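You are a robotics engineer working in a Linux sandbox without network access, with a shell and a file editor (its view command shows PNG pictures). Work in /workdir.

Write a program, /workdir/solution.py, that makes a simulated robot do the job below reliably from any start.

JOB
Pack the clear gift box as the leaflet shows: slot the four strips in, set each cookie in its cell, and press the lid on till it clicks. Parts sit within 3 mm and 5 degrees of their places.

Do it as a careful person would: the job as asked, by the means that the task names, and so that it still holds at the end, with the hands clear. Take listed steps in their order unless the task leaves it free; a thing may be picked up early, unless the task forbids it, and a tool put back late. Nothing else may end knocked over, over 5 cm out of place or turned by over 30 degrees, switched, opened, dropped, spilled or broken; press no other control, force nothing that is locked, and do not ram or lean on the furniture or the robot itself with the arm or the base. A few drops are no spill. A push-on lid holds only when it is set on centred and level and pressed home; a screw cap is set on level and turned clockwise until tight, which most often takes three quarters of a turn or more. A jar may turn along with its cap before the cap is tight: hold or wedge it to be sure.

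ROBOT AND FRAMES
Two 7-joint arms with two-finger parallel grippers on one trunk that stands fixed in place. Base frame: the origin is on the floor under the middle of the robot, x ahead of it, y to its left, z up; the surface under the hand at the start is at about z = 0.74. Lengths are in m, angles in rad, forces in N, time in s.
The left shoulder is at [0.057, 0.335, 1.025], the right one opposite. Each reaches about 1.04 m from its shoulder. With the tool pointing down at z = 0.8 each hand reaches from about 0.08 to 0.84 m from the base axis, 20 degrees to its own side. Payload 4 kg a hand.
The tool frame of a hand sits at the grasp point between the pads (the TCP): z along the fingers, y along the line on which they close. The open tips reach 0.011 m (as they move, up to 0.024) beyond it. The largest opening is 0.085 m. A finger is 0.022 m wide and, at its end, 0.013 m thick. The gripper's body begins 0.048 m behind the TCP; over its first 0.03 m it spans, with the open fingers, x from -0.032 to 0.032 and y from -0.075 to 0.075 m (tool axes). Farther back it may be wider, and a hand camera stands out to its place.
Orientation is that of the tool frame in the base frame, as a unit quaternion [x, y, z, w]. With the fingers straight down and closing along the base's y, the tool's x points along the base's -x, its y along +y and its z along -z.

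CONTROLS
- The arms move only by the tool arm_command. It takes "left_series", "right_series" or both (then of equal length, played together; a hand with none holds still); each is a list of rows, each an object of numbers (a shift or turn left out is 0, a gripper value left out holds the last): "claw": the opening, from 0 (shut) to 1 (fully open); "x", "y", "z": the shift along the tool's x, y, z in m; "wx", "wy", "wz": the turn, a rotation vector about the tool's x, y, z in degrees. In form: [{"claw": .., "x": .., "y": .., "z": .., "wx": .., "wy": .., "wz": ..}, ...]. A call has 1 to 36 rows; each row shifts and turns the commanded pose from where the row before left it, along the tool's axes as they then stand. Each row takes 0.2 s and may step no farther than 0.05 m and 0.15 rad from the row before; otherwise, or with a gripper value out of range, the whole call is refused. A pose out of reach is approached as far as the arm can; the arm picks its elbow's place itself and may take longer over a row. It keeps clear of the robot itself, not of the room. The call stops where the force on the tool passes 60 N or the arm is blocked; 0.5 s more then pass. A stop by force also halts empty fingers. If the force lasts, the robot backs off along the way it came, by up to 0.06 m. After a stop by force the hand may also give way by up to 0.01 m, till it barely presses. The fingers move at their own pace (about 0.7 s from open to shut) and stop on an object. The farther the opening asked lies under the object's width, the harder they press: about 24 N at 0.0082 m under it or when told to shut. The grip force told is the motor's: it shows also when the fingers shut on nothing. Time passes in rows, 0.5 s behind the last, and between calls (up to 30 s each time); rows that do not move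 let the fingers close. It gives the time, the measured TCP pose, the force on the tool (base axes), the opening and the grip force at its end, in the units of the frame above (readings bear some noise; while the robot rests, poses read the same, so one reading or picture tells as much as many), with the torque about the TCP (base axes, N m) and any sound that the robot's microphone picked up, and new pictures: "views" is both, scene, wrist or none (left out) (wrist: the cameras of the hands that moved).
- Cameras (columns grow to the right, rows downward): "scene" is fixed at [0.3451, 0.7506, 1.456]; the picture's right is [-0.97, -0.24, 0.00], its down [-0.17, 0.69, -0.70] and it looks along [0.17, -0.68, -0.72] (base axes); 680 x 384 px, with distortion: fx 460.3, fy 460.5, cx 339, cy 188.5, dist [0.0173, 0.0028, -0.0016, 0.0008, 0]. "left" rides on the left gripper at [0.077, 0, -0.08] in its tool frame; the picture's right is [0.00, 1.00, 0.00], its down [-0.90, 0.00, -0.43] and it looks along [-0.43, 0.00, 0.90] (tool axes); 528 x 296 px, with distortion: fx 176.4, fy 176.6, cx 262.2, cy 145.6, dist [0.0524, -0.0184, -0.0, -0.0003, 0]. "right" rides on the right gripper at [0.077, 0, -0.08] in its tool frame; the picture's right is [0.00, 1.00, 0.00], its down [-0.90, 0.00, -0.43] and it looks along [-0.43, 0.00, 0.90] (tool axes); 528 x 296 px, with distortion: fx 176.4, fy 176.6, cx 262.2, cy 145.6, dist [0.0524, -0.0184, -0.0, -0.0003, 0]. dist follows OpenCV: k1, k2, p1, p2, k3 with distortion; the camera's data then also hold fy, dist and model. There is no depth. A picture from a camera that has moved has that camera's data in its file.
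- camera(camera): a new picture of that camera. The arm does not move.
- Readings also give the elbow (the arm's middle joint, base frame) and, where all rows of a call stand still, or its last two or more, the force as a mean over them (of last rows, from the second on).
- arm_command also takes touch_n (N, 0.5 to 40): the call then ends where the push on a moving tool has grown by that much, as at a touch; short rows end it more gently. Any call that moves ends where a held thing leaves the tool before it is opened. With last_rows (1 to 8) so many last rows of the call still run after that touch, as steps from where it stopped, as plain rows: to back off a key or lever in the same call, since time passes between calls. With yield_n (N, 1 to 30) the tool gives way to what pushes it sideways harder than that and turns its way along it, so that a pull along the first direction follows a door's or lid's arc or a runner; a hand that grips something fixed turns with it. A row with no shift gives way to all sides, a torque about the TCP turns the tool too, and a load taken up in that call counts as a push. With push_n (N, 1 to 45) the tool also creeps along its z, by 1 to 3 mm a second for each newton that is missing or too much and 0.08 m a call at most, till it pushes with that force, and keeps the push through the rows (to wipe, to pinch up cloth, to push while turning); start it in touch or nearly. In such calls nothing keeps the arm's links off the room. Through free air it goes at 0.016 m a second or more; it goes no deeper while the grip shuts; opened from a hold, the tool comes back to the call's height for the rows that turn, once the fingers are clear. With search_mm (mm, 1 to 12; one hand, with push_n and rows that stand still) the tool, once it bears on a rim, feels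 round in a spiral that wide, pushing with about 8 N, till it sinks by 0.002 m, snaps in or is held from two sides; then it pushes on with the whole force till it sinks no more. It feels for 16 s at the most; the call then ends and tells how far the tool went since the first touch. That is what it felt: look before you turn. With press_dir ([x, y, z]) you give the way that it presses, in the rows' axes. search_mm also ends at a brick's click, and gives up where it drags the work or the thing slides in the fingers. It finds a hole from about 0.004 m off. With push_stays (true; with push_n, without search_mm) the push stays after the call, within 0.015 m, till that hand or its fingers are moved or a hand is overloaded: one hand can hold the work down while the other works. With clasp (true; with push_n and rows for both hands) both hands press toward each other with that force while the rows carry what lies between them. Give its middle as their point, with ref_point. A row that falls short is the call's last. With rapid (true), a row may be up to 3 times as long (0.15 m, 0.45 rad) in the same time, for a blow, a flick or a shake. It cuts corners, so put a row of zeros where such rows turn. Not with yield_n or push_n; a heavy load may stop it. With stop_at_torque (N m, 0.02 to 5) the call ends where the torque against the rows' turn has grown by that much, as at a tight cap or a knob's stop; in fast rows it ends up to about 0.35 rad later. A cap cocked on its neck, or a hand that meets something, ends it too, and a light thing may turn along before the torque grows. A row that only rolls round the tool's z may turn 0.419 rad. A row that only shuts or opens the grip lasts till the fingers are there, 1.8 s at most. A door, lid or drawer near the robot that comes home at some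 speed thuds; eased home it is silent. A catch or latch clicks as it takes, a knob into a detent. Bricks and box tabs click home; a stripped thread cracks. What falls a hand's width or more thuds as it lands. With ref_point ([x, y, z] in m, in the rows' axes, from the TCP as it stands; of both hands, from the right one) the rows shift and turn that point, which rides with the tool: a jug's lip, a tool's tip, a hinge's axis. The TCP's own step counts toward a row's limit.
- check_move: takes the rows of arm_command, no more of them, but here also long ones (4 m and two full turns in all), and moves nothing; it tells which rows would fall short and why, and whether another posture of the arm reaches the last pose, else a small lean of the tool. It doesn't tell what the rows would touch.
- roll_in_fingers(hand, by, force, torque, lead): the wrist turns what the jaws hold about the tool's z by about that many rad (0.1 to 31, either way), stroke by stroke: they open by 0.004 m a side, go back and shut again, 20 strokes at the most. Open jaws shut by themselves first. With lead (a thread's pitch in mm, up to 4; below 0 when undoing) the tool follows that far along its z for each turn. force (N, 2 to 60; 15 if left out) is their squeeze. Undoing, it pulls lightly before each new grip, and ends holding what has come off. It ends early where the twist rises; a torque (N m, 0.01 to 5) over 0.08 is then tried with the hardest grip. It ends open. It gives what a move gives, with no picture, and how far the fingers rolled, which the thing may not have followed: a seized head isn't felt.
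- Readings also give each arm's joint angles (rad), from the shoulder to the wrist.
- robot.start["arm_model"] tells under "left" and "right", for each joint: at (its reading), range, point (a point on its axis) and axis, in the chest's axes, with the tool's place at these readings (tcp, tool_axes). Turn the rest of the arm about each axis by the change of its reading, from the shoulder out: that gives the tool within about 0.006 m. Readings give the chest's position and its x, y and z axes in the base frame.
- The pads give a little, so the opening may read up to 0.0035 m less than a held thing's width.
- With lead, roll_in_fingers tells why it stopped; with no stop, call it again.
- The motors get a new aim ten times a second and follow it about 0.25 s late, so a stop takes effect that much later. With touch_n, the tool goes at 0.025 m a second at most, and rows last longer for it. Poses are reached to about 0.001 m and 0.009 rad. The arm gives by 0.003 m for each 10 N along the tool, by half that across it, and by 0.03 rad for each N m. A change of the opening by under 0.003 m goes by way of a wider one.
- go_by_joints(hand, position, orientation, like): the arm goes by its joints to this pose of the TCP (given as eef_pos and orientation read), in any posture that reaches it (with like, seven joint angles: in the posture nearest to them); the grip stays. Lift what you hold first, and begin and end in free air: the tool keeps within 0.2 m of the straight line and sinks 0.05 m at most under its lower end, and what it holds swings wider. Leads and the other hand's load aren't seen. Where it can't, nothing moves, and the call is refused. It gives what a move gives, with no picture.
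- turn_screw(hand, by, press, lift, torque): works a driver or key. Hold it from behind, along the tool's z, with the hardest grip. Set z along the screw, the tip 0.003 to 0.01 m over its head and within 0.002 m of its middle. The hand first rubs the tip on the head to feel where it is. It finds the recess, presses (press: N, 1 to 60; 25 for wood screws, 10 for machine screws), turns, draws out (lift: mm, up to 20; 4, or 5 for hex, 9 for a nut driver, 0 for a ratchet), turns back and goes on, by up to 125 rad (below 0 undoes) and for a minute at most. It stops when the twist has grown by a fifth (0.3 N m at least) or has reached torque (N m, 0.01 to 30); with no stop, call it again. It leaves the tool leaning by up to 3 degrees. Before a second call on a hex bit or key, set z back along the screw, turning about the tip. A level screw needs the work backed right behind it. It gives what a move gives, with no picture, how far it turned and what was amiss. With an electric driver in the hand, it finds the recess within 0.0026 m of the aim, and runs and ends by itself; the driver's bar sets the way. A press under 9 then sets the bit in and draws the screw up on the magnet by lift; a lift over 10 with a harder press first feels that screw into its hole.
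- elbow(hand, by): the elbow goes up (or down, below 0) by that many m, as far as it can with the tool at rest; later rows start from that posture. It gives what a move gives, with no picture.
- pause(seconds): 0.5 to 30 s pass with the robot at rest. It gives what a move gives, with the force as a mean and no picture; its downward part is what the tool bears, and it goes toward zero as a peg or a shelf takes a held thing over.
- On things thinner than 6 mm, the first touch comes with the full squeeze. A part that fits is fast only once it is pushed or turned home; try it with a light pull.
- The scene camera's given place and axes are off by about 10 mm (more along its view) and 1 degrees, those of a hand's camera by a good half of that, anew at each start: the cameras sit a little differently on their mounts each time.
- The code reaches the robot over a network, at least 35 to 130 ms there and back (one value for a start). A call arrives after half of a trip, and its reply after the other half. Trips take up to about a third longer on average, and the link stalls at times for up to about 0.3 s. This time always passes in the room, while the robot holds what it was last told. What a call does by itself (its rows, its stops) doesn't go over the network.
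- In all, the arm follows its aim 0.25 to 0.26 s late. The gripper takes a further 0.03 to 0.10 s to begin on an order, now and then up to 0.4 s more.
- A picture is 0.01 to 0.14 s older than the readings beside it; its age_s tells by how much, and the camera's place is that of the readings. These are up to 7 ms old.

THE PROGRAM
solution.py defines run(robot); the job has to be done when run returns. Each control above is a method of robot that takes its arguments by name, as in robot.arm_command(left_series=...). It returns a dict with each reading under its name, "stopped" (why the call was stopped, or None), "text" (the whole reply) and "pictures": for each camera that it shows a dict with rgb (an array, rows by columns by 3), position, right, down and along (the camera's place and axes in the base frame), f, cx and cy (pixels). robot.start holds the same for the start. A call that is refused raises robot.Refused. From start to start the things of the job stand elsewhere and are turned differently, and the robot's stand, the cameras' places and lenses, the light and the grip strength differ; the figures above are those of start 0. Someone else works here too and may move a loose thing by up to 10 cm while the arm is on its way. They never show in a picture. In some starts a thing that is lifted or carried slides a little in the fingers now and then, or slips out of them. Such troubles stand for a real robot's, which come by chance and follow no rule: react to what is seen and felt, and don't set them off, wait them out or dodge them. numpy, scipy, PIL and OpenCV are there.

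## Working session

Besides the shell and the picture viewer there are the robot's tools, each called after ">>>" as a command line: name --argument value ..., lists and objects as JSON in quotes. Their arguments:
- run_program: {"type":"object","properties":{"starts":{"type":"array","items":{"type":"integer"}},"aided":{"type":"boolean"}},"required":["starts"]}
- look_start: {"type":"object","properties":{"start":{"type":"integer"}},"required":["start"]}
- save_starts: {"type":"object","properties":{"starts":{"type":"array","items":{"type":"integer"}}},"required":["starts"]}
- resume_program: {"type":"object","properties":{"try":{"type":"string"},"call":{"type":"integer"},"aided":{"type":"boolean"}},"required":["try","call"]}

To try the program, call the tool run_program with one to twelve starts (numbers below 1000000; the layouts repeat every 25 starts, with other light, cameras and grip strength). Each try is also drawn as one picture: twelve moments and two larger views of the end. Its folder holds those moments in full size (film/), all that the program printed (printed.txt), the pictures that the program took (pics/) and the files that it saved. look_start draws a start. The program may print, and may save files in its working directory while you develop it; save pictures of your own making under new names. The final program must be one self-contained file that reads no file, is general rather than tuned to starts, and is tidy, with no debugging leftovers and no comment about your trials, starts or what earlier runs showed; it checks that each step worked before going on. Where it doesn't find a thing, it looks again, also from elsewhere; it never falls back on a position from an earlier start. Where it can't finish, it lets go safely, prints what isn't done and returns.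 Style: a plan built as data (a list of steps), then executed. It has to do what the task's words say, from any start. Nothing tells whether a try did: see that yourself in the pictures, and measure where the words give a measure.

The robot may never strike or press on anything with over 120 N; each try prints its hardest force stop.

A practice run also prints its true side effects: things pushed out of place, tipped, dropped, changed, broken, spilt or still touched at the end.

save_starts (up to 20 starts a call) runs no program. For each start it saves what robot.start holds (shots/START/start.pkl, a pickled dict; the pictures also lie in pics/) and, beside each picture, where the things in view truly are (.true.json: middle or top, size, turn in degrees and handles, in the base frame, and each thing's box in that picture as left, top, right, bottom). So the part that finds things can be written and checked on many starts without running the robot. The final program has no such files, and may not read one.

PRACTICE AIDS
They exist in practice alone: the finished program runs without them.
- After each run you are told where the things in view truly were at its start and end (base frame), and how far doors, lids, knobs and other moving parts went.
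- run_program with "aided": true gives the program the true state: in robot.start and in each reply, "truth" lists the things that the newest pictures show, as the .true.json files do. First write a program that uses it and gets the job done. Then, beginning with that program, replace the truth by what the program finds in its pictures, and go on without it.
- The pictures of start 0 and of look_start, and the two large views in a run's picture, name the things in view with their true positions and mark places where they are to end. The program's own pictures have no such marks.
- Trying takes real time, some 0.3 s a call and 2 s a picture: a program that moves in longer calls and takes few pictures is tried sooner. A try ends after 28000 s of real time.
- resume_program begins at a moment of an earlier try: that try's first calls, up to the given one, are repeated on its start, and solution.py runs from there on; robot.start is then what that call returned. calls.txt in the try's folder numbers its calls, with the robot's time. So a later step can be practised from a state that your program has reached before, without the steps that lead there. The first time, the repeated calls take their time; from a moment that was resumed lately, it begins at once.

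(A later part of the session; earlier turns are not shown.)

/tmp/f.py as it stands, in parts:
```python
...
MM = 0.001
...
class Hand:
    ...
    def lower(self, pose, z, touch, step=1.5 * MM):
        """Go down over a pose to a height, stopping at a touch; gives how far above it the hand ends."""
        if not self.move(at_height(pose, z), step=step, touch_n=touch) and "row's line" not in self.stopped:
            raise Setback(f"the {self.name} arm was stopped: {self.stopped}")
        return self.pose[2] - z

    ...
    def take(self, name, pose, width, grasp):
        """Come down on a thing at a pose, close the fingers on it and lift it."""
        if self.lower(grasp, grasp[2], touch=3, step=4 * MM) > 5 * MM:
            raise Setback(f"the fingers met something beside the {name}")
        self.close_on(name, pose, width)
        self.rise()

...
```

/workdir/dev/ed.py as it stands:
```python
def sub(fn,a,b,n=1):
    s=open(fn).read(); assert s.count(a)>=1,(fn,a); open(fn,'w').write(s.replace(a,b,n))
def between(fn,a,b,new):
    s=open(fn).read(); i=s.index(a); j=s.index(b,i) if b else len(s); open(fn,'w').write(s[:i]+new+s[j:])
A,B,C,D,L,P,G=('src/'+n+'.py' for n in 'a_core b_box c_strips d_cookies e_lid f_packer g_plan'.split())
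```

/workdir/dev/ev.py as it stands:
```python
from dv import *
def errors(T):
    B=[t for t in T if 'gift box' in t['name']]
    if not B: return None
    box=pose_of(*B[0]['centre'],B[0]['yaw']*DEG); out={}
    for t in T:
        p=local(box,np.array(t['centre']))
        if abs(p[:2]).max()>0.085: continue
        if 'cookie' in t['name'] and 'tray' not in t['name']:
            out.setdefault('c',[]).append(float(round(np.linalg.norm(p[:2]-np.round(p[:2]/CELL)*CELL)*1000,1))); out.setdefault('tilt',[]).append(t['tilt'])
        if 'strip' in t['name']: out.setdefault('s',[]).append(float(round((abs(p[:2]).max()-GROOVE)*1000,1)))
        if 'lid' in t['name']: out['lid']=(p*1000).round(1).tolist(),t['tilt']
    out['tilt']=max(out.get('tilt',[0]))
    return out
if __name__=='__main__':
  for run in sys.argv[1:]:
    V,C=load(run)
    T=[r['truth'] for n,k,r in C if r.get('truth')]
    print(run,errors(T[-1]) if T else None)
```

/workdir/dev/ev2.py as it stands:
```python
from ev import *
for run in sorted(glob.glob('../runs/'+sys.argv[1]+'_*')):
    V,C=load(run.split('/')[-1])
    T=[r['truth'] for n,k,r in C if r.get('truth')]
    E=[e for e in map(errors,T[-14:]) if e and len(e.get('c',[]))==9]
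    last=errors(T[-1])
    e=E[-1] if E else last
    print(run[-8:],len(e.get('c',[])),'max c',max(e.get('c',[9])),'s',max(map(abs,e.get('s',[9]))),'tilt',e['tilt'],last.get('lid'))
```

```bash
cd /workdir/dev; python - <<'EOF'
from ed import *
sub(A,'''        if self.lower(grasp, grasp[2], touch=3, step=4 * MM) > 5 * MM:
            raise''','''        gap = self.lower(grasp, grasp[2], touch=3, step=4 * MM)
        if gap > 1.5 * MM:
            gap = self.lower(grasp, grasp[2], touch=3)
        if gap > 5 * MM:
            raise''')
EOF
python mkfinal.py /tmp/f.py | tail -1; cat src/*.py wrap.py > ../solution.py
```

```text
1436 lines; over 120: 0 max 120
```

>>> run_program --starts '[112,115,116,117,118,119,121,122,127,133,134,138]' --aided true

```text
start 112: the program ran to its end; ended at 675 s after 295 calls; force stops 0; side effects: none; picture: runs/043_start112/film.png
truly, at the start (base frame, m): clear gift box middle [0.364, 0.137, 0.758], turned -91.0 degrees; red divider strip middle [0.503, 0.21, 0.76], turned -93.0 degrees; red divider strip middle [0.536, 0.208, 0.76], turned -93.0 degrees; red divider strip middle [0.569, 0.206, 0.76], turned -93.0 degrees; red divider strip middle [0.602, 0.205, 0.76], turned -93.0 degrees; white sugar cookie middle [0.578, 0.035, 0.753], turned 36.0 degrees; yellow pineapple cookie middle [0.277, -0.083, 0.753], turned -114.0 degrees; yellow pineapple cookie middle [0.463, -0.152, 0.753], turned -174.0 degrees; yellow pineapple cookie middle [0.364, -0.079, 0.757], turned -62.0 degrees; yellow pineapple cookie middle [0.501, 0.062, 0.753], turned -55.0 degrees; brown cocoa cookie middle [0.527, -0.195, 0.753], turned 105.0 degrees; brown cocoa cookie middle [0.519, -0.03, 0.757], turned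 -95.0 degrees; brown cocoa cookie middle [0.328, -0.017, 0.757], turned 121.0 degrees; brown cocoa cookie middle [0.56, 0.093, 0.753], turned 90.0 degrees; clear square lid middle [0.37, 0.409, 0.76], turned 167.0 degrees; white guide ring middle [0.519, -0.281, 0.761], turned -90.0 degrees
truly, at the end (base frame, m): clear gift box middle [0.366, 0.135, 0.758], turned -91.0 degrees; red divider strip middle [0.339, 0.136, 0.756], turned -91.0 degrees; red divider strip middle [0.392, 0.135, 0.756], turned -91.0 degrees; red divider strip middle [0.367, 0.161, 0.756], turned 179.0 degrees; red divider strip middle [0.365, 0.108, 0.756], turned 179.0 degrees; white sugar cookie middle [0.366, 0.135, 0.757], turned 41.0 degrees; yellow pineapple cookie middle [0.367, 0.188, 0.757], turned 172.0 degrees; yellow pineapple cookie middle [0.313, 0.136, 0.757], turned 116.0 degrees; yellow pineapple cookie middle [0.42, 0.134, 0.757], turned -22.0 degrees; yellow pineapple cookie middle [0.364, 0.083, 0.757], turned -26.0 degrees; brown cocoa cookie middle [0.418, 0.082, 0.757], turned 100.0 degrees; brown cocoa cookie middle [0.42, 0.188, 0.757], turned -101.0 degrees; brown cocoa cookie middle [0.314, 0.19, 0.757], turned 120.0 degrees; brown cocoa cookie middle [0.312, 0.083, 0.757], turned 83.0 degrees; clear square lid middle [0.366, 0.135, 0.787], turned 179.0 degrees; green dotted ring middle [0.347, -0.453, 0.765], turned -90.0 degrees
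295 The box is packed and shut.

start 115: the program ran to its end; ended at 910 s after 386 calls; force stops 0; side effects: none; picture: runs/043_start115/film.png
truly, at the start (base frame, m): clear gift box middle [0.466, 0.102, 0.758], turned -102.0 degrees; red divider strip middle [0.627, 0.154, 0.76], turned -96.0 degrees; red divider strip middle [0.66, 0.15, 0.76], turned -96.0 degrees; red divider strip middle [0.692, 0.147, 0.76], turned -96.0 degrees; red divider strip middle [0.725, 0.144, 0.76], turned -96.0 degrees; white sugar cookie middle [0.542, -0.24, 0.753], turned 144.0 degrees; yellow pineapple cookie middle [0.377, -0.109, 0.753], turned 114.0 degrees; yellow pineapple cookie middle [0.534, -0.132, 0.757], turned -76.0 degrees; yellow pineapple cookie middle [0.471, -0.106, 0.757], turned 40.0 degrees; yellow pineapple cookie middle [0.787, -0.221, 0.753], turned 96.0 degrees; brown cocoa cookie middle [0.44, -0.232, 0.753], turned -53.0 degrees; brown cocoa cookie middle [0.79, -0.087, 0.753], turned 113.0 degrees; brown cocoa cookie middle [0.605, -0.25, 0.753], turned 94.0 degrees; brown cocoa cookie middle [0.664, 0.025, 0.753], turned 145.0 degrees; clear square lid middle [0.5, 0.369, 0.76], turned 145.0 degrees; wooden strip rack middle [0.676, 0.149, 0.749], turned -96.0 degrees
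truly, at the end (base frame, m): clear gift box middle [0.464, 0.104, 0.758], turned -102.0 degrees; red divider strip middle [0.439, 0.11, 0.756], turned -102.0 degrees; red divider strip middle [0.49, 0.099, 0.756], turned -102.0 degrees; red divider strip middle [0.47, 0.131, 0.756], turned -12.0 degrees; red divider strip middle [0.459, 0.078, 0.756], turned -12.0 degrees; white sugar cookie middle [0.465, 0.104, 0.757], turned 147.0 degrees; yellow pineapple cookie middle [0.474, 0.156, 0.757], turned 31.0 degrees; yellow pineapple cookie middle [0.412, 0.116, 0.757], turned -48.0 degrees; yellow pineapple cookie middle [0.515, 0.092, 0.757], turned 74.0 degrees; yellow pineapple cookie middle [0.453, 0.053, 0.757], turned 87.0 degrees; brown cocoa cookie middle [0.422, 0.166, 0.757], turned -57.0 degrees; brown cocoa cookie middle [0.505, 0.04, 0.757], turned 115.0 degrees; brown cocoa cookie middle [0.528, 0.145, 0.757], turned 95.0 degrees; brown cocoa cookie middle [0.401, 0.064, 0.757], turned 141.0 degrees; clear square lid middle [0.464, 0.104, 0.787], turned 168.0 degrees; green dotted ring middle [0.447, -0.503, 0.765], turned -90.0 degrees
86 ng left the tool; the commanded pose is now the measured one
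151  left strip, notches down: the fallen strip cannot be got at
386 The box is packed and shut.

start 116: the program ran to its end; ended at 975 s after 414 calls; force stops 0; side effects: none; picture: runs/043_start116/film.png
truly, at the start (base frame, m): clear gift box middle [0.503, 0.126, 0.758], turned 175.0 degrees; red divider strip middle [0.663, 0.233, 0.76], turned -101.0 degrees; red divider strip middle [0.696, 0.226, 0.76], turned -101.0 degrees; red divider strip middle [0.728, 0.22, 0.76], turned -101.0 degrees; red divider strip middle [0.76, 0.213, 0.76], turned -101.0 degrees; white sugar cookie middle [0.413, -0.107, 0.753], turned 69.0 degrees; yellow pineapple cookie middle [0.681, -0.028, 0.757], turned -2.0 degrees; yellow pineapple cookie middle [0.654, -0.179, 0.753], turned -180.0 degrees; yellow pineapple cookie middle [0.765, 0.07, 0.753], turned -58.0 degrees; yellow pineapple cookie middle [0.756, -0.198, 0.753], turned -134.0 degrees; brown cocoa cookie middle [0.577, -0.174, 0.753], turned 66.0 degrees; brown cocoa cookie middle [0.738, -0.066, 0.757], turned -50.0 degrees; brown cocoa cookie middle [0.601, -0.023, 0.757], turned -17.0 degrees; brown cocoa cookie middle [0.659, 0.057, 0.753], turned 46.0 degrees; clear square lid middle [0.516, 0.338, 0.76], turned 171.0 degrees; yellow fluted disc middle [0.497, -0.281, 0.761], turned -90.0 degrees
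truly, at the end (base frame, m): clear gift box middle [0.533, 0.12, 0.758], turned 175.0 degrees; red divider strip middle [0.507, 0.121, 0.756], turned -95.0 degrees; red divider strip middle [0.56, 0.117, 0.756], turned -95.0 degrees; red divider strip middle [0.535, 0.146, 0.756], turned 175.0 degrees; red divider strip middle [0.531, 0.093, 0.756], turned 175.0 degrees; yellow pineapple cookie middle [0.538, 0.174, 0.757], turned 147.0 degrees; yellow pineapple cookie middle [0.585, 0.116, 0.757], turned 177.0 degrees; yellow pineapple cookie middle [0.53, 0.067, 0.757], turned -8.0 degrees; yellow pineapple cookie middle [0.479, 0.124, 0.757], turned -179.0 degrees; brown cocoa cookie middle [0.475, 0.071, 0.757], turned 70.0 degrees; brown cocoa cookie middle [0.485, 0.177, 0.757], turned -55.0 degrees; brown cocoa cookie middle [0.582, 0.062, 0.757], turned -15.0 degrees; brown cocoa cookie middle [0.591, 0.169, 0.757], turned 45.0 degrees; clear square lid middle [0.533, 0.12, 0.787], turned 175.0 degrees; wooden strip rack middle [0.695, 0.226, 0.749], turned -101.0 degrees; green dotted ring middle [0.497, -0.453, 0.765], turned -90.0 degrees
84 ng left the tool; the commanded pose is now the measured one
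198  strip, notches down: the strip does not go into its grooves
414 The box is packed and shut.

start 117: the program ran to its end; ended at 856 s after 355 calls; force stops 0; side effects: none; picture: runs/043_start117/film.png
truly, at the start (base frame, m): clear gift box middle [0.548, 0.077, 0.758], turned 177.0 degrees; red divider strip middle [0.675, 0.171, 0.76], turned -86.0 degrees; red divider strip middle [0.708, 0.173, 0.76], turned -86.0 degrees; red divider strip middle [0.741, 0.176, 0.76], turned -86.0 degrees; red divider strip middle [0.774, 0.178, 0.76], turned -86.0 degrees; white sugar cookie middle [0.495, -0.192, 0.757], turned -77.0 degrees; yellow pineapple cookie middle [0.611, -0.119, 0.757], turned 19.0 degrees; yellow pineapple cookie middle [0.417, -0.198, 0.753], turned 86.0 degrees; yellow pineapple cookie middle [0.666, -0.289, 0.753], turned 88.0 degrees; yellow pineapple cookie middle [0.509, -0.295, 0.753], turned 90.0 degrees; brown cocoa cookie middle [0.607, -0.193, 0.757], turned -32.0 degrees; brown cocoa cookie middle [0.829, -0.21, 0.753], turned 157.0 degrees; brown cocoa cookie middle [0.774, 0.015, 0.753], turned -33.0 degrees; brown cocoa cookie middle [0.675, -0.035, 0.753], turned -21.0 degrees; clear square lid middle [0.526, 0.294, 0.76], turned -120.0 degrees; yellow fluted disc middle [0.497, -0.381, 0.761], turned -90.0 degrees
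truly, at the end (base frame, m): clear gift box middle [0.54, 0.032, 0.758], turned 178.0 degrees; red divider strip middle [0.514, 0.033, 0.756], turned -92.0 degrees; red divider strip middle [0.567, 0.032, 0.756], turned -92.0 degrees; red divider strip middle [0.541, 0.059, 0.756], turned -2.0 degrees; red divider strip middle [0.54, 0.006, 0.756], turned -2.0 degrees; white sugar cookie middle [0.539, 0.033, 0.757], turned -80.0 degrees; yellow pineapple cookie middle [0.538, -0.02, 0.757], turned 19.0 degrees; yellow pineapple cookie middle [0.543, 0.085, 0.757], turned 151.0 degrees; yellow pineapple cookie middle [0.486, 0.035, 0.757], turned 40.0 degrees; yellow pineapple cookie middle [0.593, 0.03, 0.757], turned 42.0 degrees; brown cocoa cookie middle [0.595, 0.085, 0.757], turned -33.0 degrees; brown cocoa cookie middle [0.489, 0.087, 0.757], turned 159.0 degrees; brown cocoa cookie middle [0.484, -0.02, 0.757], turned -39.0 degrees; brown cocoa cookie middle [0.591, -0.022, 0.757], turned -25.0 degrees; clear square lid middle [0.54, 0.032, 0.787], turned -92.0 degrees; yellow fluted disc middle [0.497, -0.467, 0.761], turned -90.0 degrees
50 ng left the tool; the commanded pose is now the measured one
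324 l (-1, -1): a cookie does not stay in the middle of its cell
355 The box is packed and shut.

start 118: the program ran to its end; ended at 627 s after 282 calls; force stops 0; side effects: none; picture: runs/043_start118/film.png
truly, at the start (base frame, m): clear gift box middle [0.375, 0.081, 0.758], turned -94.0 degrees; red divider strip middle [0.522, 0.186, 0.76], turned -66.0 degrees; red divider strip middle [0.552, 0.2, 0.76], turned -66.0 degrees; red divider strip middle [0.583, 0.213, 0.76], turned -66.0 degrees; red divider strip middle [0.613, 0.227, 0.76], turned -66.0 degrees; white sugar cookie middle [0.525, -0.229, 0.753], turned 33.0 degrees; yellow pineapple cookie middle [0.352, -0.217, 0.753], turned 161.0 degrees; yellow pineapple cookie middle [0.416, -0.055, 0.757], turned -57.0 degrees; yellow pineapple cookie middle [0.329, -0.136, 0.757], turned 45.0 degrees; yellow pineapple cookie middle [0.535, 0.026, 0.753], turned 70.0 degrees; brown cocoa cookie middle [0.403, -0.142, 0.757], turned -54.0 degrees; brown cocoa cookie middle [0.343, -0.064, 0.757], turned -62.0 degrees; brown cocoa cookie middle [0.613, -0.257, 0.753], turned -106.0 degrees; brown cocoa cookie middle [0.521, -0.131, 0.757], turned 61.0 degrees; clear square lid middle [0.353, 0.31, 0.76], turned -169.0 degrees; wooden strip rack middle [0.568, 0.207, 0.749], turned -66.0 degrees
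truly, at the end (base frame, m): clear gift box middle [0.376, 0.082, 0.758], turned -95.0 degrees; red divider strip middle [0.35, 0.084, 0.756], turned -95.0 degrees; red divider strip middle [0.403, 0.08, 0.756], turned -95.0 degrees; red divider strip middle [0.378, 0.108, 0.756], turned -5.0 degrees; red divider strip middle [0.374, 0.055, 0.756], turned -4.0 degrees; white sugar cookie middle [0.376, 0.08, 0.757], turned 24.0 degrees; yellow pineapple cookie middle [0.428, 0.077, 0.757], turned -160.0 degrees; yellow pineapple cookie middle [0.322, 0.086, 0.757], turned -56.0 degrees; yellow pineapple cookie middle [0.38, 0.135, 0.757], turned 53.0 degrees; yellow pineapple cookie middle [0.373, 0.03, 0.757], turned 75.0 degrees; brown cocoa cookie middle [0.328, 0.139, 0.757], turned -56.0 degrees; brown cocoa cookie middle [0.432, 0.131, 0.757], turned -68.0 degrees; brown cocoa cookie middle [0.319, 0.033, 0.757], turned -99.0 degrees; brown cocoa cookie middle [0.426, 0.025, 0.757], turned 55.0 degrees; clear square lid middle [0.376, 0.082, 0.787], turned 175.0 degrees; green dotted ring middle [0.347, -0.503, 0.765], turned -90.0 degrees
282 The box is packed and shut.

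start 119: the program ran to its end; ended at 746 s after 322 calls; force stops 0; side effects: none; picture: runs/043_start119/film.png
truly, at the start (base frame, m): clear gift box middle [0.512, 0.197, 0.758], turned -85.0 degrees; red divider strip middle [0.663, 0.301, 0.76], turned -87.0 degrees; red divider strip middle [0.696, 0.302, 0.76], turned -87.0 degrees; red divider strip middle [0.729, 0.304, 0.76], turned -87.0 degrees; red divider strip middle [0.762, 0.305, 0.76], turned -87.0 degrees; white sugar cookie middle [0.582, -0.144, 0.753], turned -47.0 degrees; yellow pineapple cookie middle [0.653, -0.13, 0.753], turned -94.0 degrees; yellow pineapple cookie middle [0.409, -0.061, 0.753], turned 154.0 degrees; yellow pineapple cookie middle [0.681, 0.128, 0.753], turned -131.0 degrees; yellow pineapple cookie middle [0.797, 0.157, 0.753], turned -168.0 degrees; brown cocoa cookie middle [0.5, -0.119, 0.753], turned -31.0 degrees; brown cocoa cookie middle [0.636, 0.024, 0.757], turned -123.0 degrees; brown cocoa cookie middle [0.716, -0.126, 0.753], turned 17.0 degrees; brown cocoa cookie middle [0.811, 0.047, 0.753], turned -29.0 degrees; clear square lid middle [0.517, 0.471, 0.76], turned -2.0 degrees; yellow fluted disc middle [0.497, -0.231, 0.761], turned -90.0 degrees
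truly, at the end (base frame, m): clear gift box middle [0.513, 0.197, 0.758], turned -86.0 degrees; red divider strip middle [0.487, 0.195, 0.756], turned -86.0 degrees; red divider strip middle [0.54, 0.198, 0.756], turned -86.0 degrees; red divider strip middle [0.511, 0.223, 0.756], turned -176.0 degrees; red divider strip middle [0.515, 0.17, 0.756], turned -176.0 degrees; white sugar cookie middle [0.512, 0.197, 0.757], turned -51.0 degrees; yellow pineapple cookie middle [0.508, 0.249, 0.757], turned -126.0 degrees; yellow pineapple cookie middle [0.566, 0.201, 0.757], turned 166.0 degrees; yellow pineapple cookie middle [0.517, 0.142, 0.757], turned -72.0 degrees; yellow pineapple cookie middle [0.46, 0.194, 0.757], turned -120.0 degrees; brown cocoa cookie middle [0.463, 0.141, 0.757], turned -36.0 degrees; brown cocoa cookie middle [0.455, 0.246, 0.757], turned -129.0 degrees; brown cocoa cookie middle [0.561, 0.254, 0.757], turned -32.0 degrees; brown cocoa cookie middle [0.569, 0.148, 0.757], turned -26.0 degrees; clear square lid middle [0.513, 0.197, 0.787], turned 4.0 degrees; green dotted ring middle [0.497, -0.403, 0.765], turned -90.0 degrees
50 ng left the tool; the commanded pose is now the measured one
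308 press the lid on: the lid rests on the rim
322 The box is packed and shut.

start 121: the program ran to its end; ended at 671 s after 295 calls; force stops 0; side effects: none; picture: runs/043_start121/film.png
truly, at the start (base frame, m): clear gift box middle [0.528, 0.027, 0.758], turned -86.0 degrees; red divider strip middle [0.659, 0.177, 0.76], turned -88.0 degrees; red divider strip middle [0.692, 0.178, 0.76], turned -88.0 degrees; red divider strip middle [0.725, 0.18, 0.76], turned -88.0 degrees; red divider strip middle [0.758, 0.181, 0.76], turned -88.0 degrees; white sugar cookie middle [0.725, -0.295, 0.753], turned -119.0 degrees; yellow pineapple cookie middle [0.678, -0.114, 0.757], turned -113.0 degrees; yellow pineapple cookie middle [0.403, -0.103, 0.753], turned 26.0 degrees; yellow pineapple cookie middle [0.674, 0.021, 0.753], turned 138.0 degrees; yellow pineapple cookie middle [0.534, -0.185, 0.757], turned -96.0 degrees; brown cocoa cookie middle [0.558, -0.273, 0.753], turned -65.0 degrees; brown cocoa cookie middle [0.727, -0.195, 0.757], turned 105.0 degrees; brown cocoa cookie middle [0.79, 0.004, 0.753], turned 109.0 degrees; brown cocoa cookie middle [0.812, -0.217, 0.753], turned -93.0 degrees; clear square lid middle [0.522, 0.239, 0.76], turned 73.0 degrees; long cookie tray middle [0.608, -0.157, 0.744], turned -90.0 degrees
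truly, at the end (base frame, m): clear gift box middle [0.53, 0.026, 0.758], turned -86.0 degrees; red divider strip middle [0.503, 0.024, 0.756], turned -86.0 degrees; red divider strip middle [0.556, 0.027, 0.756], turned -86.0 degrees; red divider strip middle [0.527, 0.052, 0.756], turned -176.0 degrees; red divider strip middle [0.532, -0.001, 0.756], turned -176.0 degrees; yellow pineapple cookie middle [0.476, 0.022, 0.757], turned 174.0 degrees; yellow pineapple cookie middle [0.526, 0.08, 0.757], turned 149.0 degrees; yellow pineapple cookie middle [0.534, -0.026, 0.757], turned 169.0 degrees; yellow pineapple cookie middle [0.583, 0.03, 0.757], turned -151.0 degrees; brown cocoa cookie middle [0.579, 0.084, 0.757], turned -64.0 degrees; brown cocoa cookie middle [0.586, -0.025, 0.757], turned 101.0 degrees; brown cocoa cookie middle [0.481, -0.031, 0.757], turned 106.0 degrees; brown cocoa cookie middle [0.472, 0.075, 0.757], turned -98.0 degrees; clear square lid middle [0.53, 0.026, 0.787], turned 94.0 degrees; yellow fluted disc middle [0.497, -0.467, 0.761], turned -90.0 degrees; yellow fluted disc middle [0.497, -0.381, 0.761], turned -90.0 degrees
295 The box is packed and shut.

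start 122: the program ran to its end; ended at 731 s after 309 calls; force stops 0; side effects: none; picture: runs/043_start122/film.png
truly, at the start (base frame, m): clear gift box middle [0.44, -0.021, 0.758], turned -165.0 degrees; red divider strip middle [0.567, 0.073, 0.76], turned -90.0 degrees; red divider strip middle [0.6, 0.073, 0.76], turned -90.0 degrees; red divider strip middle [0.633, 0.073, 0.76], turned -90.0 degrees; red divider strip middle [0.666, 0.073, 0.76], turned -90.0 degrees; white sugar cookie middle [0.636, -0.216, 0.757], turned 135.0 degrees; yellow pineapple cookie middle [0.401, -0.318, 0.753], turned 129.0 degrees; yellow pineapple cookie middle [0.382, -0.232, 0.757], turned 106.0 degrees; yellow pineapple cookie middle [0.558, -0.245, 0.757], turned -55.0 degrees; yellow pineapple cookie middle [0.735, -0.327, 0.753], turned 23.0 degrees; brown cocoa cookie middle [0.32, -0.292, 0.753], turned -167.0 degrees; brown cocoa cookie middle [0.654, -0.332, 0.753], turned -43.0 degrees; brown cocoa cookie middle [0.497, -0.213, 0.757], turned -79.0 degrees; brown cocoa cookie middle [0.521, -0.339, 0.753], turned 99.0 degrees; clear square lid middle [0.41, 0.194, 0.76], turned -96.0 degrees; orange ribbed ring middle [0.569, -0.517, 0.765], turned -90.0 degrees
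truly, at the end (base frame, m): clear gift box middle [0.461, 0.001, 0.758], turned -165.0 degrees; red divider strip middle [0.487, 0.007, 0.756], turned -75.0 degrees; red divider strip middle [0.435, -0.006, 0.756], turned -75.0 degrees; red divider strip middle [0.454, 0.027, 0.756], turned -165.0 degrees; red divider strip middle [0.467, -0.025, 0.756], turned -165.0 degrees; yellow pineapple cookie middle [0.41, -0.012, 0.757], turned 57.0 degrees; yellow pineapple cookie middle [0.474, -0.051, 0.757], turned 71.0 degrees; yellow pineapple cookie middle [0.447, 0.053, 0.757], turned -59.0 degrees; yellow pineapple cookie middle [0.512, 0.014, 0.757], turned -7.0 degrees; brown cocoa cookie middle [0.396, 0.038, 0.757], turned -167.0 degrees; brown cocoa cookie middle [0.5, 0.066, 0.757], turned -50.0 degrees; brown cocoa cookie middle [0.525, -0.037, 0.757], turned -75.0 degrees; brown cocoa cookie middle [0.422, -0.064, 0.757], turned 100.0 degrees; clear square lid middle [0.461, 0.001, 0.787], turned -75.0 degrees; yellow fluted disc middle [0.397, -0.431, 0.761], turned -90.0 degrees; yellow fluted disc middle [0.397, -0.517, 0.761], turned -90.0 degrees
309 The box is packed and shut.

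start 127: the program ran to its end; ended at 620 s after 277 calls; force stops 0; side effects: none; picture: runs/043_start127/film.png
truly, at the start (base frame, m): clear gift box middle [0.426, 0.082, 0.758], turned -98.0 degrees; red divider strip middle [0.557, 0.163, 0.76], turned -98.0 degrees; red divider strip middle [0.59, 0.158, 0.76], turned -98.0 degrees; red divider strip middle [0.623, 0.154, 0.76], turned -98.0 degrees; red divider strip middle [0.655, 0.15, 0.76], turned -98.0 degrees; white sugar cookie middle [0.494, -0.134, 0.757], turned -116.0 degrees; yellow pineapple cookie middle [0.553, 0.038, 0.753], turned -177.0 degrees; yellow pineapple cookie middle [0.372, -0.233, 0.753], turned 81.0 degrees; yellow pineapple cookie middle [0.768, -0.18, 0.753], turned -115.0 degrees; yellow pineapple cookie middle [0.549, -0.234, 0.753], turned -146.0 degrees; brown cocoa cookie middle [0.368, -0.091, 0.757], turned 46.0 degrees; brown cocoa cookie middle [0.415, -0.153, 0.757], turned 81.0 degrees; brown cocoa cookie middle [0.635, -0.249, 0.753], turned -65.0 degrees; brown cocoa cookie middle [0.651, 0.015, 0.753], turned -39.0 degrees; clear square lid middle [0.419, 0.302, 0.76], turned 5.0 degrees; blue grooved ring middle [0.483, -0.331, 0.765], turned -90.0 degrees
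truly, at the end (base frame, m): clear gift box middle [0.428, 0.083, 0.758], turned -98.0 degrees; red divider strip middle [0.402, 0.086, 0.756], turned -98.0 degrees; red divider strip middle [0.454, 0.079, 0.756], turned -98.0 degrees; red divider strip middle [0.432, 0.109, 0.756], turned -8.0 degrees; red divider strip middle [0.424, 0.056, 0.756], turned -8.0 degrees; white sugar cookie middle [0.428, 0.082, 0.757], turned -122.0 degrees; yellow pineapple cookie middle [0.434, 0.135, 0.757], turned 107.0 degrees; yellow pineapple cookie middle [0.481, 0.076, 0.757], turned 86.0 degrees; yellow pineapple cookie middle [0.421, 0.03, 0.757], turned -109.0 degrees; yellow pineapple cookie middle [0.376, 0.09, 0.757], turned -152.0 degrees; brown cocoa cookie middle [0.474, 0.022, 0.757], turned 39.0 degrees; brown cocoa cookie middle [0.383, 0.144, 0.757], turned 73.0 degrees; brown cocoa cookie middle [0.489, 0.128, 0.757], turned -69.0 degrees; brown cocoa cookie middle [0.367, 0.037, 0.757], turned -32.0 degrees; clear square lid middle [0.428, 0.083, 0.787], turned -8.0 degrees; green dotted ring middle [0.397, -0.503, 0.765], turned -90.0 degrees
277 The box is packed and shut.

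start 133: the program ran to its end; ended at 628 s after 276 calls; force stops 0; side effects: none; picture: runs/043_start133/film.png
truly, at the start (base frame, m): clear gift box middle [0.372, 0.076, 0.758], turned -98.0 degrees; red divider strip middle [0.55, 0.126, 0.76], turned -86.0 degrees; red divider strip middle [0.583, 0.129, 0.76], turned -86.0 degrees; red divider strip middle [0.616, 0.131, 0.76], turned -86.0 degrees; red divider strip middle [0.649, 0.133, 0.76], turned -86.0 degrees; white sugar cookie middle [0.522, -0.122, 0.757], turned -113.0 degrees; yellow pineapple cookie middle [0.439, -0.279, 0.753], turned 162.0 degrees; yellow pineapple cookie middle [0.35, -0.199, 0.757], turned -153.0 degrees; yellow pineapple cookie middle [0.607, -0.292, 0.753], turned -99.0 degrees; yellow pineapple cookie middle [0.677, -0.163, 0.753], turned 137.0 degrees; brown cocoa cookie middle [0.271, -0.208, 0.753], turned 107.0 degrees; brown cocoa cookie middle [0.524, -0.289, 0.753], turned 119.0 degrees; brown cocoa cookie middle [0.317, -0.276, 0.753], turned -6.0 degrees; brown cocoa cookie middle [0.519, -0.018, 0.753], turned 80.0 degrees; clear square lid middle [0.416, 0.31, 0.76], turned 10.0 degrees; wooden strip rack middle [0.6, 0.13, 0.749], turned -86.0 degrees
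truly, at the end (base frame, m): clear gift box middle [0.373, 0.075, 0.758], turned -98.0 degrees; red divider strip middle [0.347, 0.079, 0.756], turned -98.0 degrees; red divider strip middle [0.4, 0.071, 0.756], turned -98.0 degrees; red divider strip middle [0.377, 0.101, 0.756], turned -8.0 degrees; red divider strip middle [0.369, 0.049, 0.756], turned -8.0 degrees; white sugar cookie middle [0.373, 0.076, 0.757], turned -108.0 degrees; yellow pineapple cookie middle [0.381, 0.128, 0.757], turned 77.0 degrees; yellow pineapple cookie middle [0.426, 0.066, 0.757], turned -92.0 degrees; yellow pineapple cookie middle [0.321, 0.082, 0.757], turned -96.0 degrees; yellow pineapple cookie middle [0.366, 0.022, 0.757], turned 72.0 degrees; brown cocoa cookie middle [0.329, 0.136, 0.757], turned 102.0 degrees; brown cocoa cookie middle [0.419, 0.014, 0.757], turned 114.0 degrees; brown cocoa cookie middle [0.434, 0.12, 0.757], turned -1.0 degrees; brown cocoa cookie middle [0.313, 0.03, 0.757], turned 77.0 degrees; clear square lid middle [0.373, 0.075, 0.787], turned -8.0 degrees; yellow fluted disc middle [0.347, -0.467, 0.761], turned -90.0 degrees
276 The box is packed and shut.

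start 134: the program ran to its end; ended at 635 s after 283 calls; force stops 0; side effects: none; picture: runs/043_start134/film.png
truly, at the start (base frame, m): clear gift box middle [0.5, 0.151, 0.758], turned -98.0 degrees; red divider strip middle [0.661, 0.252, 0.76], turned -79.0 degrees; red divider strip middle [0.694, 0.258, 0.76], turned -79.0 degrees; red divider strip middle [0.726, 0.264, 0.76], turned -79.0 degrees; red divider strip middle [0.758, 0.27, 0.76], turned -79.0 degrees; white sugar cookie middle [0.629, -0.086, 0.757], turned 8.0 degrees; yellow pineapple cookie middle [0.58, -0.172, 0.753], turned -129.0 degrees; yellow pineapple cookie middle [0.684, -0.163, 0.753], turned -53.0 degrees; yellow pineapple cookie middle [0.62, -0.028, 0.757], turned -55.0 degrees; yellow pineapple cookie middle [0.768, -0.217, 0.753], turned -51.0 degrees; brown cocoa cookie middle [0.648, 0.098, 0.753], turned 8.0 degrees; brown cocoa cookie middle [0.456, -0.189, 0.753], turned 71.0 degrees; brown cocoa cookie middle [0.512, -0.066, 0.757], turned 174.0 degrees; brown cocoa cookie middle [0.747, 0.069, 0.753], turned -72.0 degrees; clear square lid middle [0.545, 0.442, 0.76], turned -91.0 degrees; yellow fluted disc middle [0.497, -0.281, 0.761], turned -90.0 degrees
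truly, at the end (base frame, m): clear gift box middle [0.503, 0.149, 0.758], turned -99.0 degrees; red divider strip middle [0.477, 0.153, 0.756], turned -98.0 degrees; red divider strip middle [0.529, 0.145, 0.756], turned -98.0 degrees; red divider strip middle [0.507, 0.176, 0.756], turned -9.0 degrees; red divider strip middle [0.5, 0.123, 0.756], turned -9.0 degrees; yellow pineapple cookie middle [0.45, 0.156, 0.757], turned -124.0 degrees; yellow pineapple cookie middle [0.555, 0.142, 0.757], turned -23.0 degrees; yellow pineapple cookie middle [0.51, 0.202, 0.757], turned -133.0 degrees; yellow pineapple cookie middle [0.497, 0.097, 0.757], turned -47.0 degrees; brown cocoa cookie middle [0.443, 0.104, 0.757], turned 10.0 degrees; brown cocoa cookie middle [0.549, 0.089, 0.757], turned 69.0 degrees; brown cocoa cookie middle [0.565, 0.194, 0.757], turned 179.0 degrees; brown cocoa cookie middle [0.458, 0.21, 0.757], turned -73.0 degrees; clear square lid middle [0.503, 0.149, 0.787], turned -99.0 degrees; green dotted ring middle [0.497, -0.453, 0.765], turned -90.0 degrees; yellow fluted disc middle [0.497, -0.367, 0.761], turned -90.0 degrees
231 ell (1, -1): the brown cookie is no longer where it was seen
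283 The box is packed and shut.

start 138: the program ran to its end; ended at 702 s after 317 calls; force stops 0; side effects: none; picture: runs/043_start138/film.png
truly, at the start (base frame, m): clear gift box middle [0.533, 0.197, 0.758], turned -97.0 degrees; red divider strip middle [0.685, 0.312, 0.76], turned -61.0 degrees; red divider strip middle [0.714, 0.328, 0.76], turned -61.0 degrees; red divider strip middle [0.743, 0.344, 0.76], turned -61.0 degrees; red divider strip middle [0.771, 0.36, 0.76], turned -61.0 degrees; white sugar cookie middle [0.68, 0.172, 0.753], turned 41.0 degrees; yellow pineapple cookie middle [0.532, 0.041, 0.757], turned 162.0 degrees; yellow pineapple cookie middle [0.641, -0.155, 0.753], turned 5.0 degrees; yellow pineapple cookie middle [0.522, -0.137, 0.753], turned -165.0 degrees; yellow pineapple cookie middle [0.694, -0.139, 0.753], turned 96.0 degrees; brown cocoa cookie middle [0.453, -0.114, 0.753], turned -118.0 degrees; brown cocoa cookie middle [0.832, -0.093, 0.753], turned 104.0 degrees; brown cocoa cookie middle [0.637, 0.005, 0.757], turned -32.0 degrees; brown cocoa cookie middle [0.742, 0.105, 0.753], turned 3.0 degrees; clear square lid middle [0.512, 0.498, 0.76], turned -83.0 degrees; long cookie tray middle [0.608, -0.007, 0.744], turned -90.0 degrees
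truly, at the end (base frame, m): clear gift box middle [0.536, 0.197, 0.758], turned -97.0 degrees; red divider strip middle [0.509, 0.201, 0.756], turned -97.0 degrees; red divider strip middle [0.562, 0.194, 0.756], turned -97.0 degrees; red divider strip middle [0.539, 0.223, 0.756], turned -7.0 degrees; red divider strip middle [0.533, 0.171, 0.756], turned -7.0 degrees; white sugar cookie middle [0.534, 0.197, 0.757], turned 39.0 degrees; yellow pineapple cookie middle [0.529, 0.144, 0.757], turned -138.0 degrees; yellow pineapple cookie middle [0.542, 0.25, 0.757], turned 146.0 degrees; yellow pineapple cookie middle [0.484, 0.204, 0.757], turned -164.0 degrees; yellow pineapple cookie middle [0.587, 0.19, 0.757], turned 74.0 degrees; brown cocoa cookie middle [0.476, 0.152, 0.757], turned -126.0 degrees; brown cocoa cookie middle [0.581, 0.138, 0.757], turned 102.0 degrees; brown cocoa cookie middle [0.489, 0.257, 0.757], turned -27.0 degrees; brown cocoa cookie middle [0.595, 0.244, 0.757], turned 5.0 degrees; clear square lid middle [0.536, 0.197, 0.787], turned -97.0 degrees; green dotted ring middle [0.497, -0.403, 0.765], turned -90.0 degrees
205 n cell (0, -1): the yellow cookie is not between the fingers
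317 The box is packed and shut.
```

```bash
cd /workdir/dev; python ev2.py 043 | tail -40; ls; wc -l src/*.py
```

```text
start112 9 max c 1.7 s 0.6 tilt 0 ([0.0, 0.0, 29.0], 0)
start115 9 max c 1.5 s 1.1 tilt 0 ([0.0, 0.0, 29.0], 0)
start116 9 max c 1.6 s 0.6 tilt 0 ([0.0, 0.0, 29.0], 0)
start117 9 max c 1.6 s 0.6 tilt 0 ([0.0, 0.0, 29.0], 0)
start118 9 max c 2.0 s 0.5 tilt 0 ([0.0, 0.0, 29.0], 0)
start119 9 max c 1.9 s 0.5 tilt 0 ([0.0, 0.0, 29.0], 0)
start121 9 max c 1.8 s 0.6 tilt 0 ([0.0, 0.0, 29.0], 0)
start122 9 max c 1.3 s 0.3 tilt 0 ([0.0, 0.0, 29.0], 0)
start127 9 max c 1.6 s 0.7 tilt 0 ([0.0, 0.0, 29.0], 0)
start133 9 max c 1.6 s 0.7 tilt 0 ([0.0, 0.0, 29.0], 0)
start134 9 max c 2.4 s 0.7 tilt 0 ([0.0, 0.0, 29.0], 0)
start138 9 max c 2.0 s 0.7 tilt 0 ([0.0, 0.0, 29.0], 0)
a0.txt
a1.txt
ba1.py
ba2.py
ba3.py
ba4.py
base.py
c1.py
c2.py
c3.py
c4.py
c5.py
c6.py
c7.py
ck.py
drop.py
drop2.py
drop3.py
drop4.py
dv.py
e1.py
e2.py
e3.py
e4.py
e5.py
e6.py
e7.py
ed.py
ev.py
ev2.py
exp1.py
exp2.py
exp3.py
exp4.py
exp5.py
exp6.py
exp7.py
explore1.py
explore2.py
explore3.py
explore4.py
explore5.py
explore6.py
geo1.py
incell.pkl
jv.py
kin.py
m1.png
m2.png
m3.png
m4.png
mkfinal.py
mont.py
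o1.png
o2.png
r0.pkl
r1.pkl
reach.py
s1.py
s2.py
s3.py
s4.py
s5.py
s6.py
s7.py
sm.sh
src
src_v10
src_v11
src_v3
src_v4
src_v5
src_v6
src_v7
src_v8
src_v9
summ.py
sv1.py
t1.py
t10.py
t11.py
t12.py
t13.py
t14.py
t15.py
t16.py
t17.py
t18.py
t19.py
t2.py
t20.py
t3.py
t4.py
t5.py
t6.py
t7.py
t8.py
t9.py
trk.py
truth.py
vis.py
w2.py
w3.py
w4.py
w5.py
wd.py
wrap.py
x006.npy
y006_0.npy
y006_1.npy
  487 src/a_core.py
   93 src/b_box.py
  162 src/c_strips.py
  144 src/d_cookies.py
   49 src/e_lid.py
  478 src/f_packer.py
   52 src/g_plan.py
 1465 total
```

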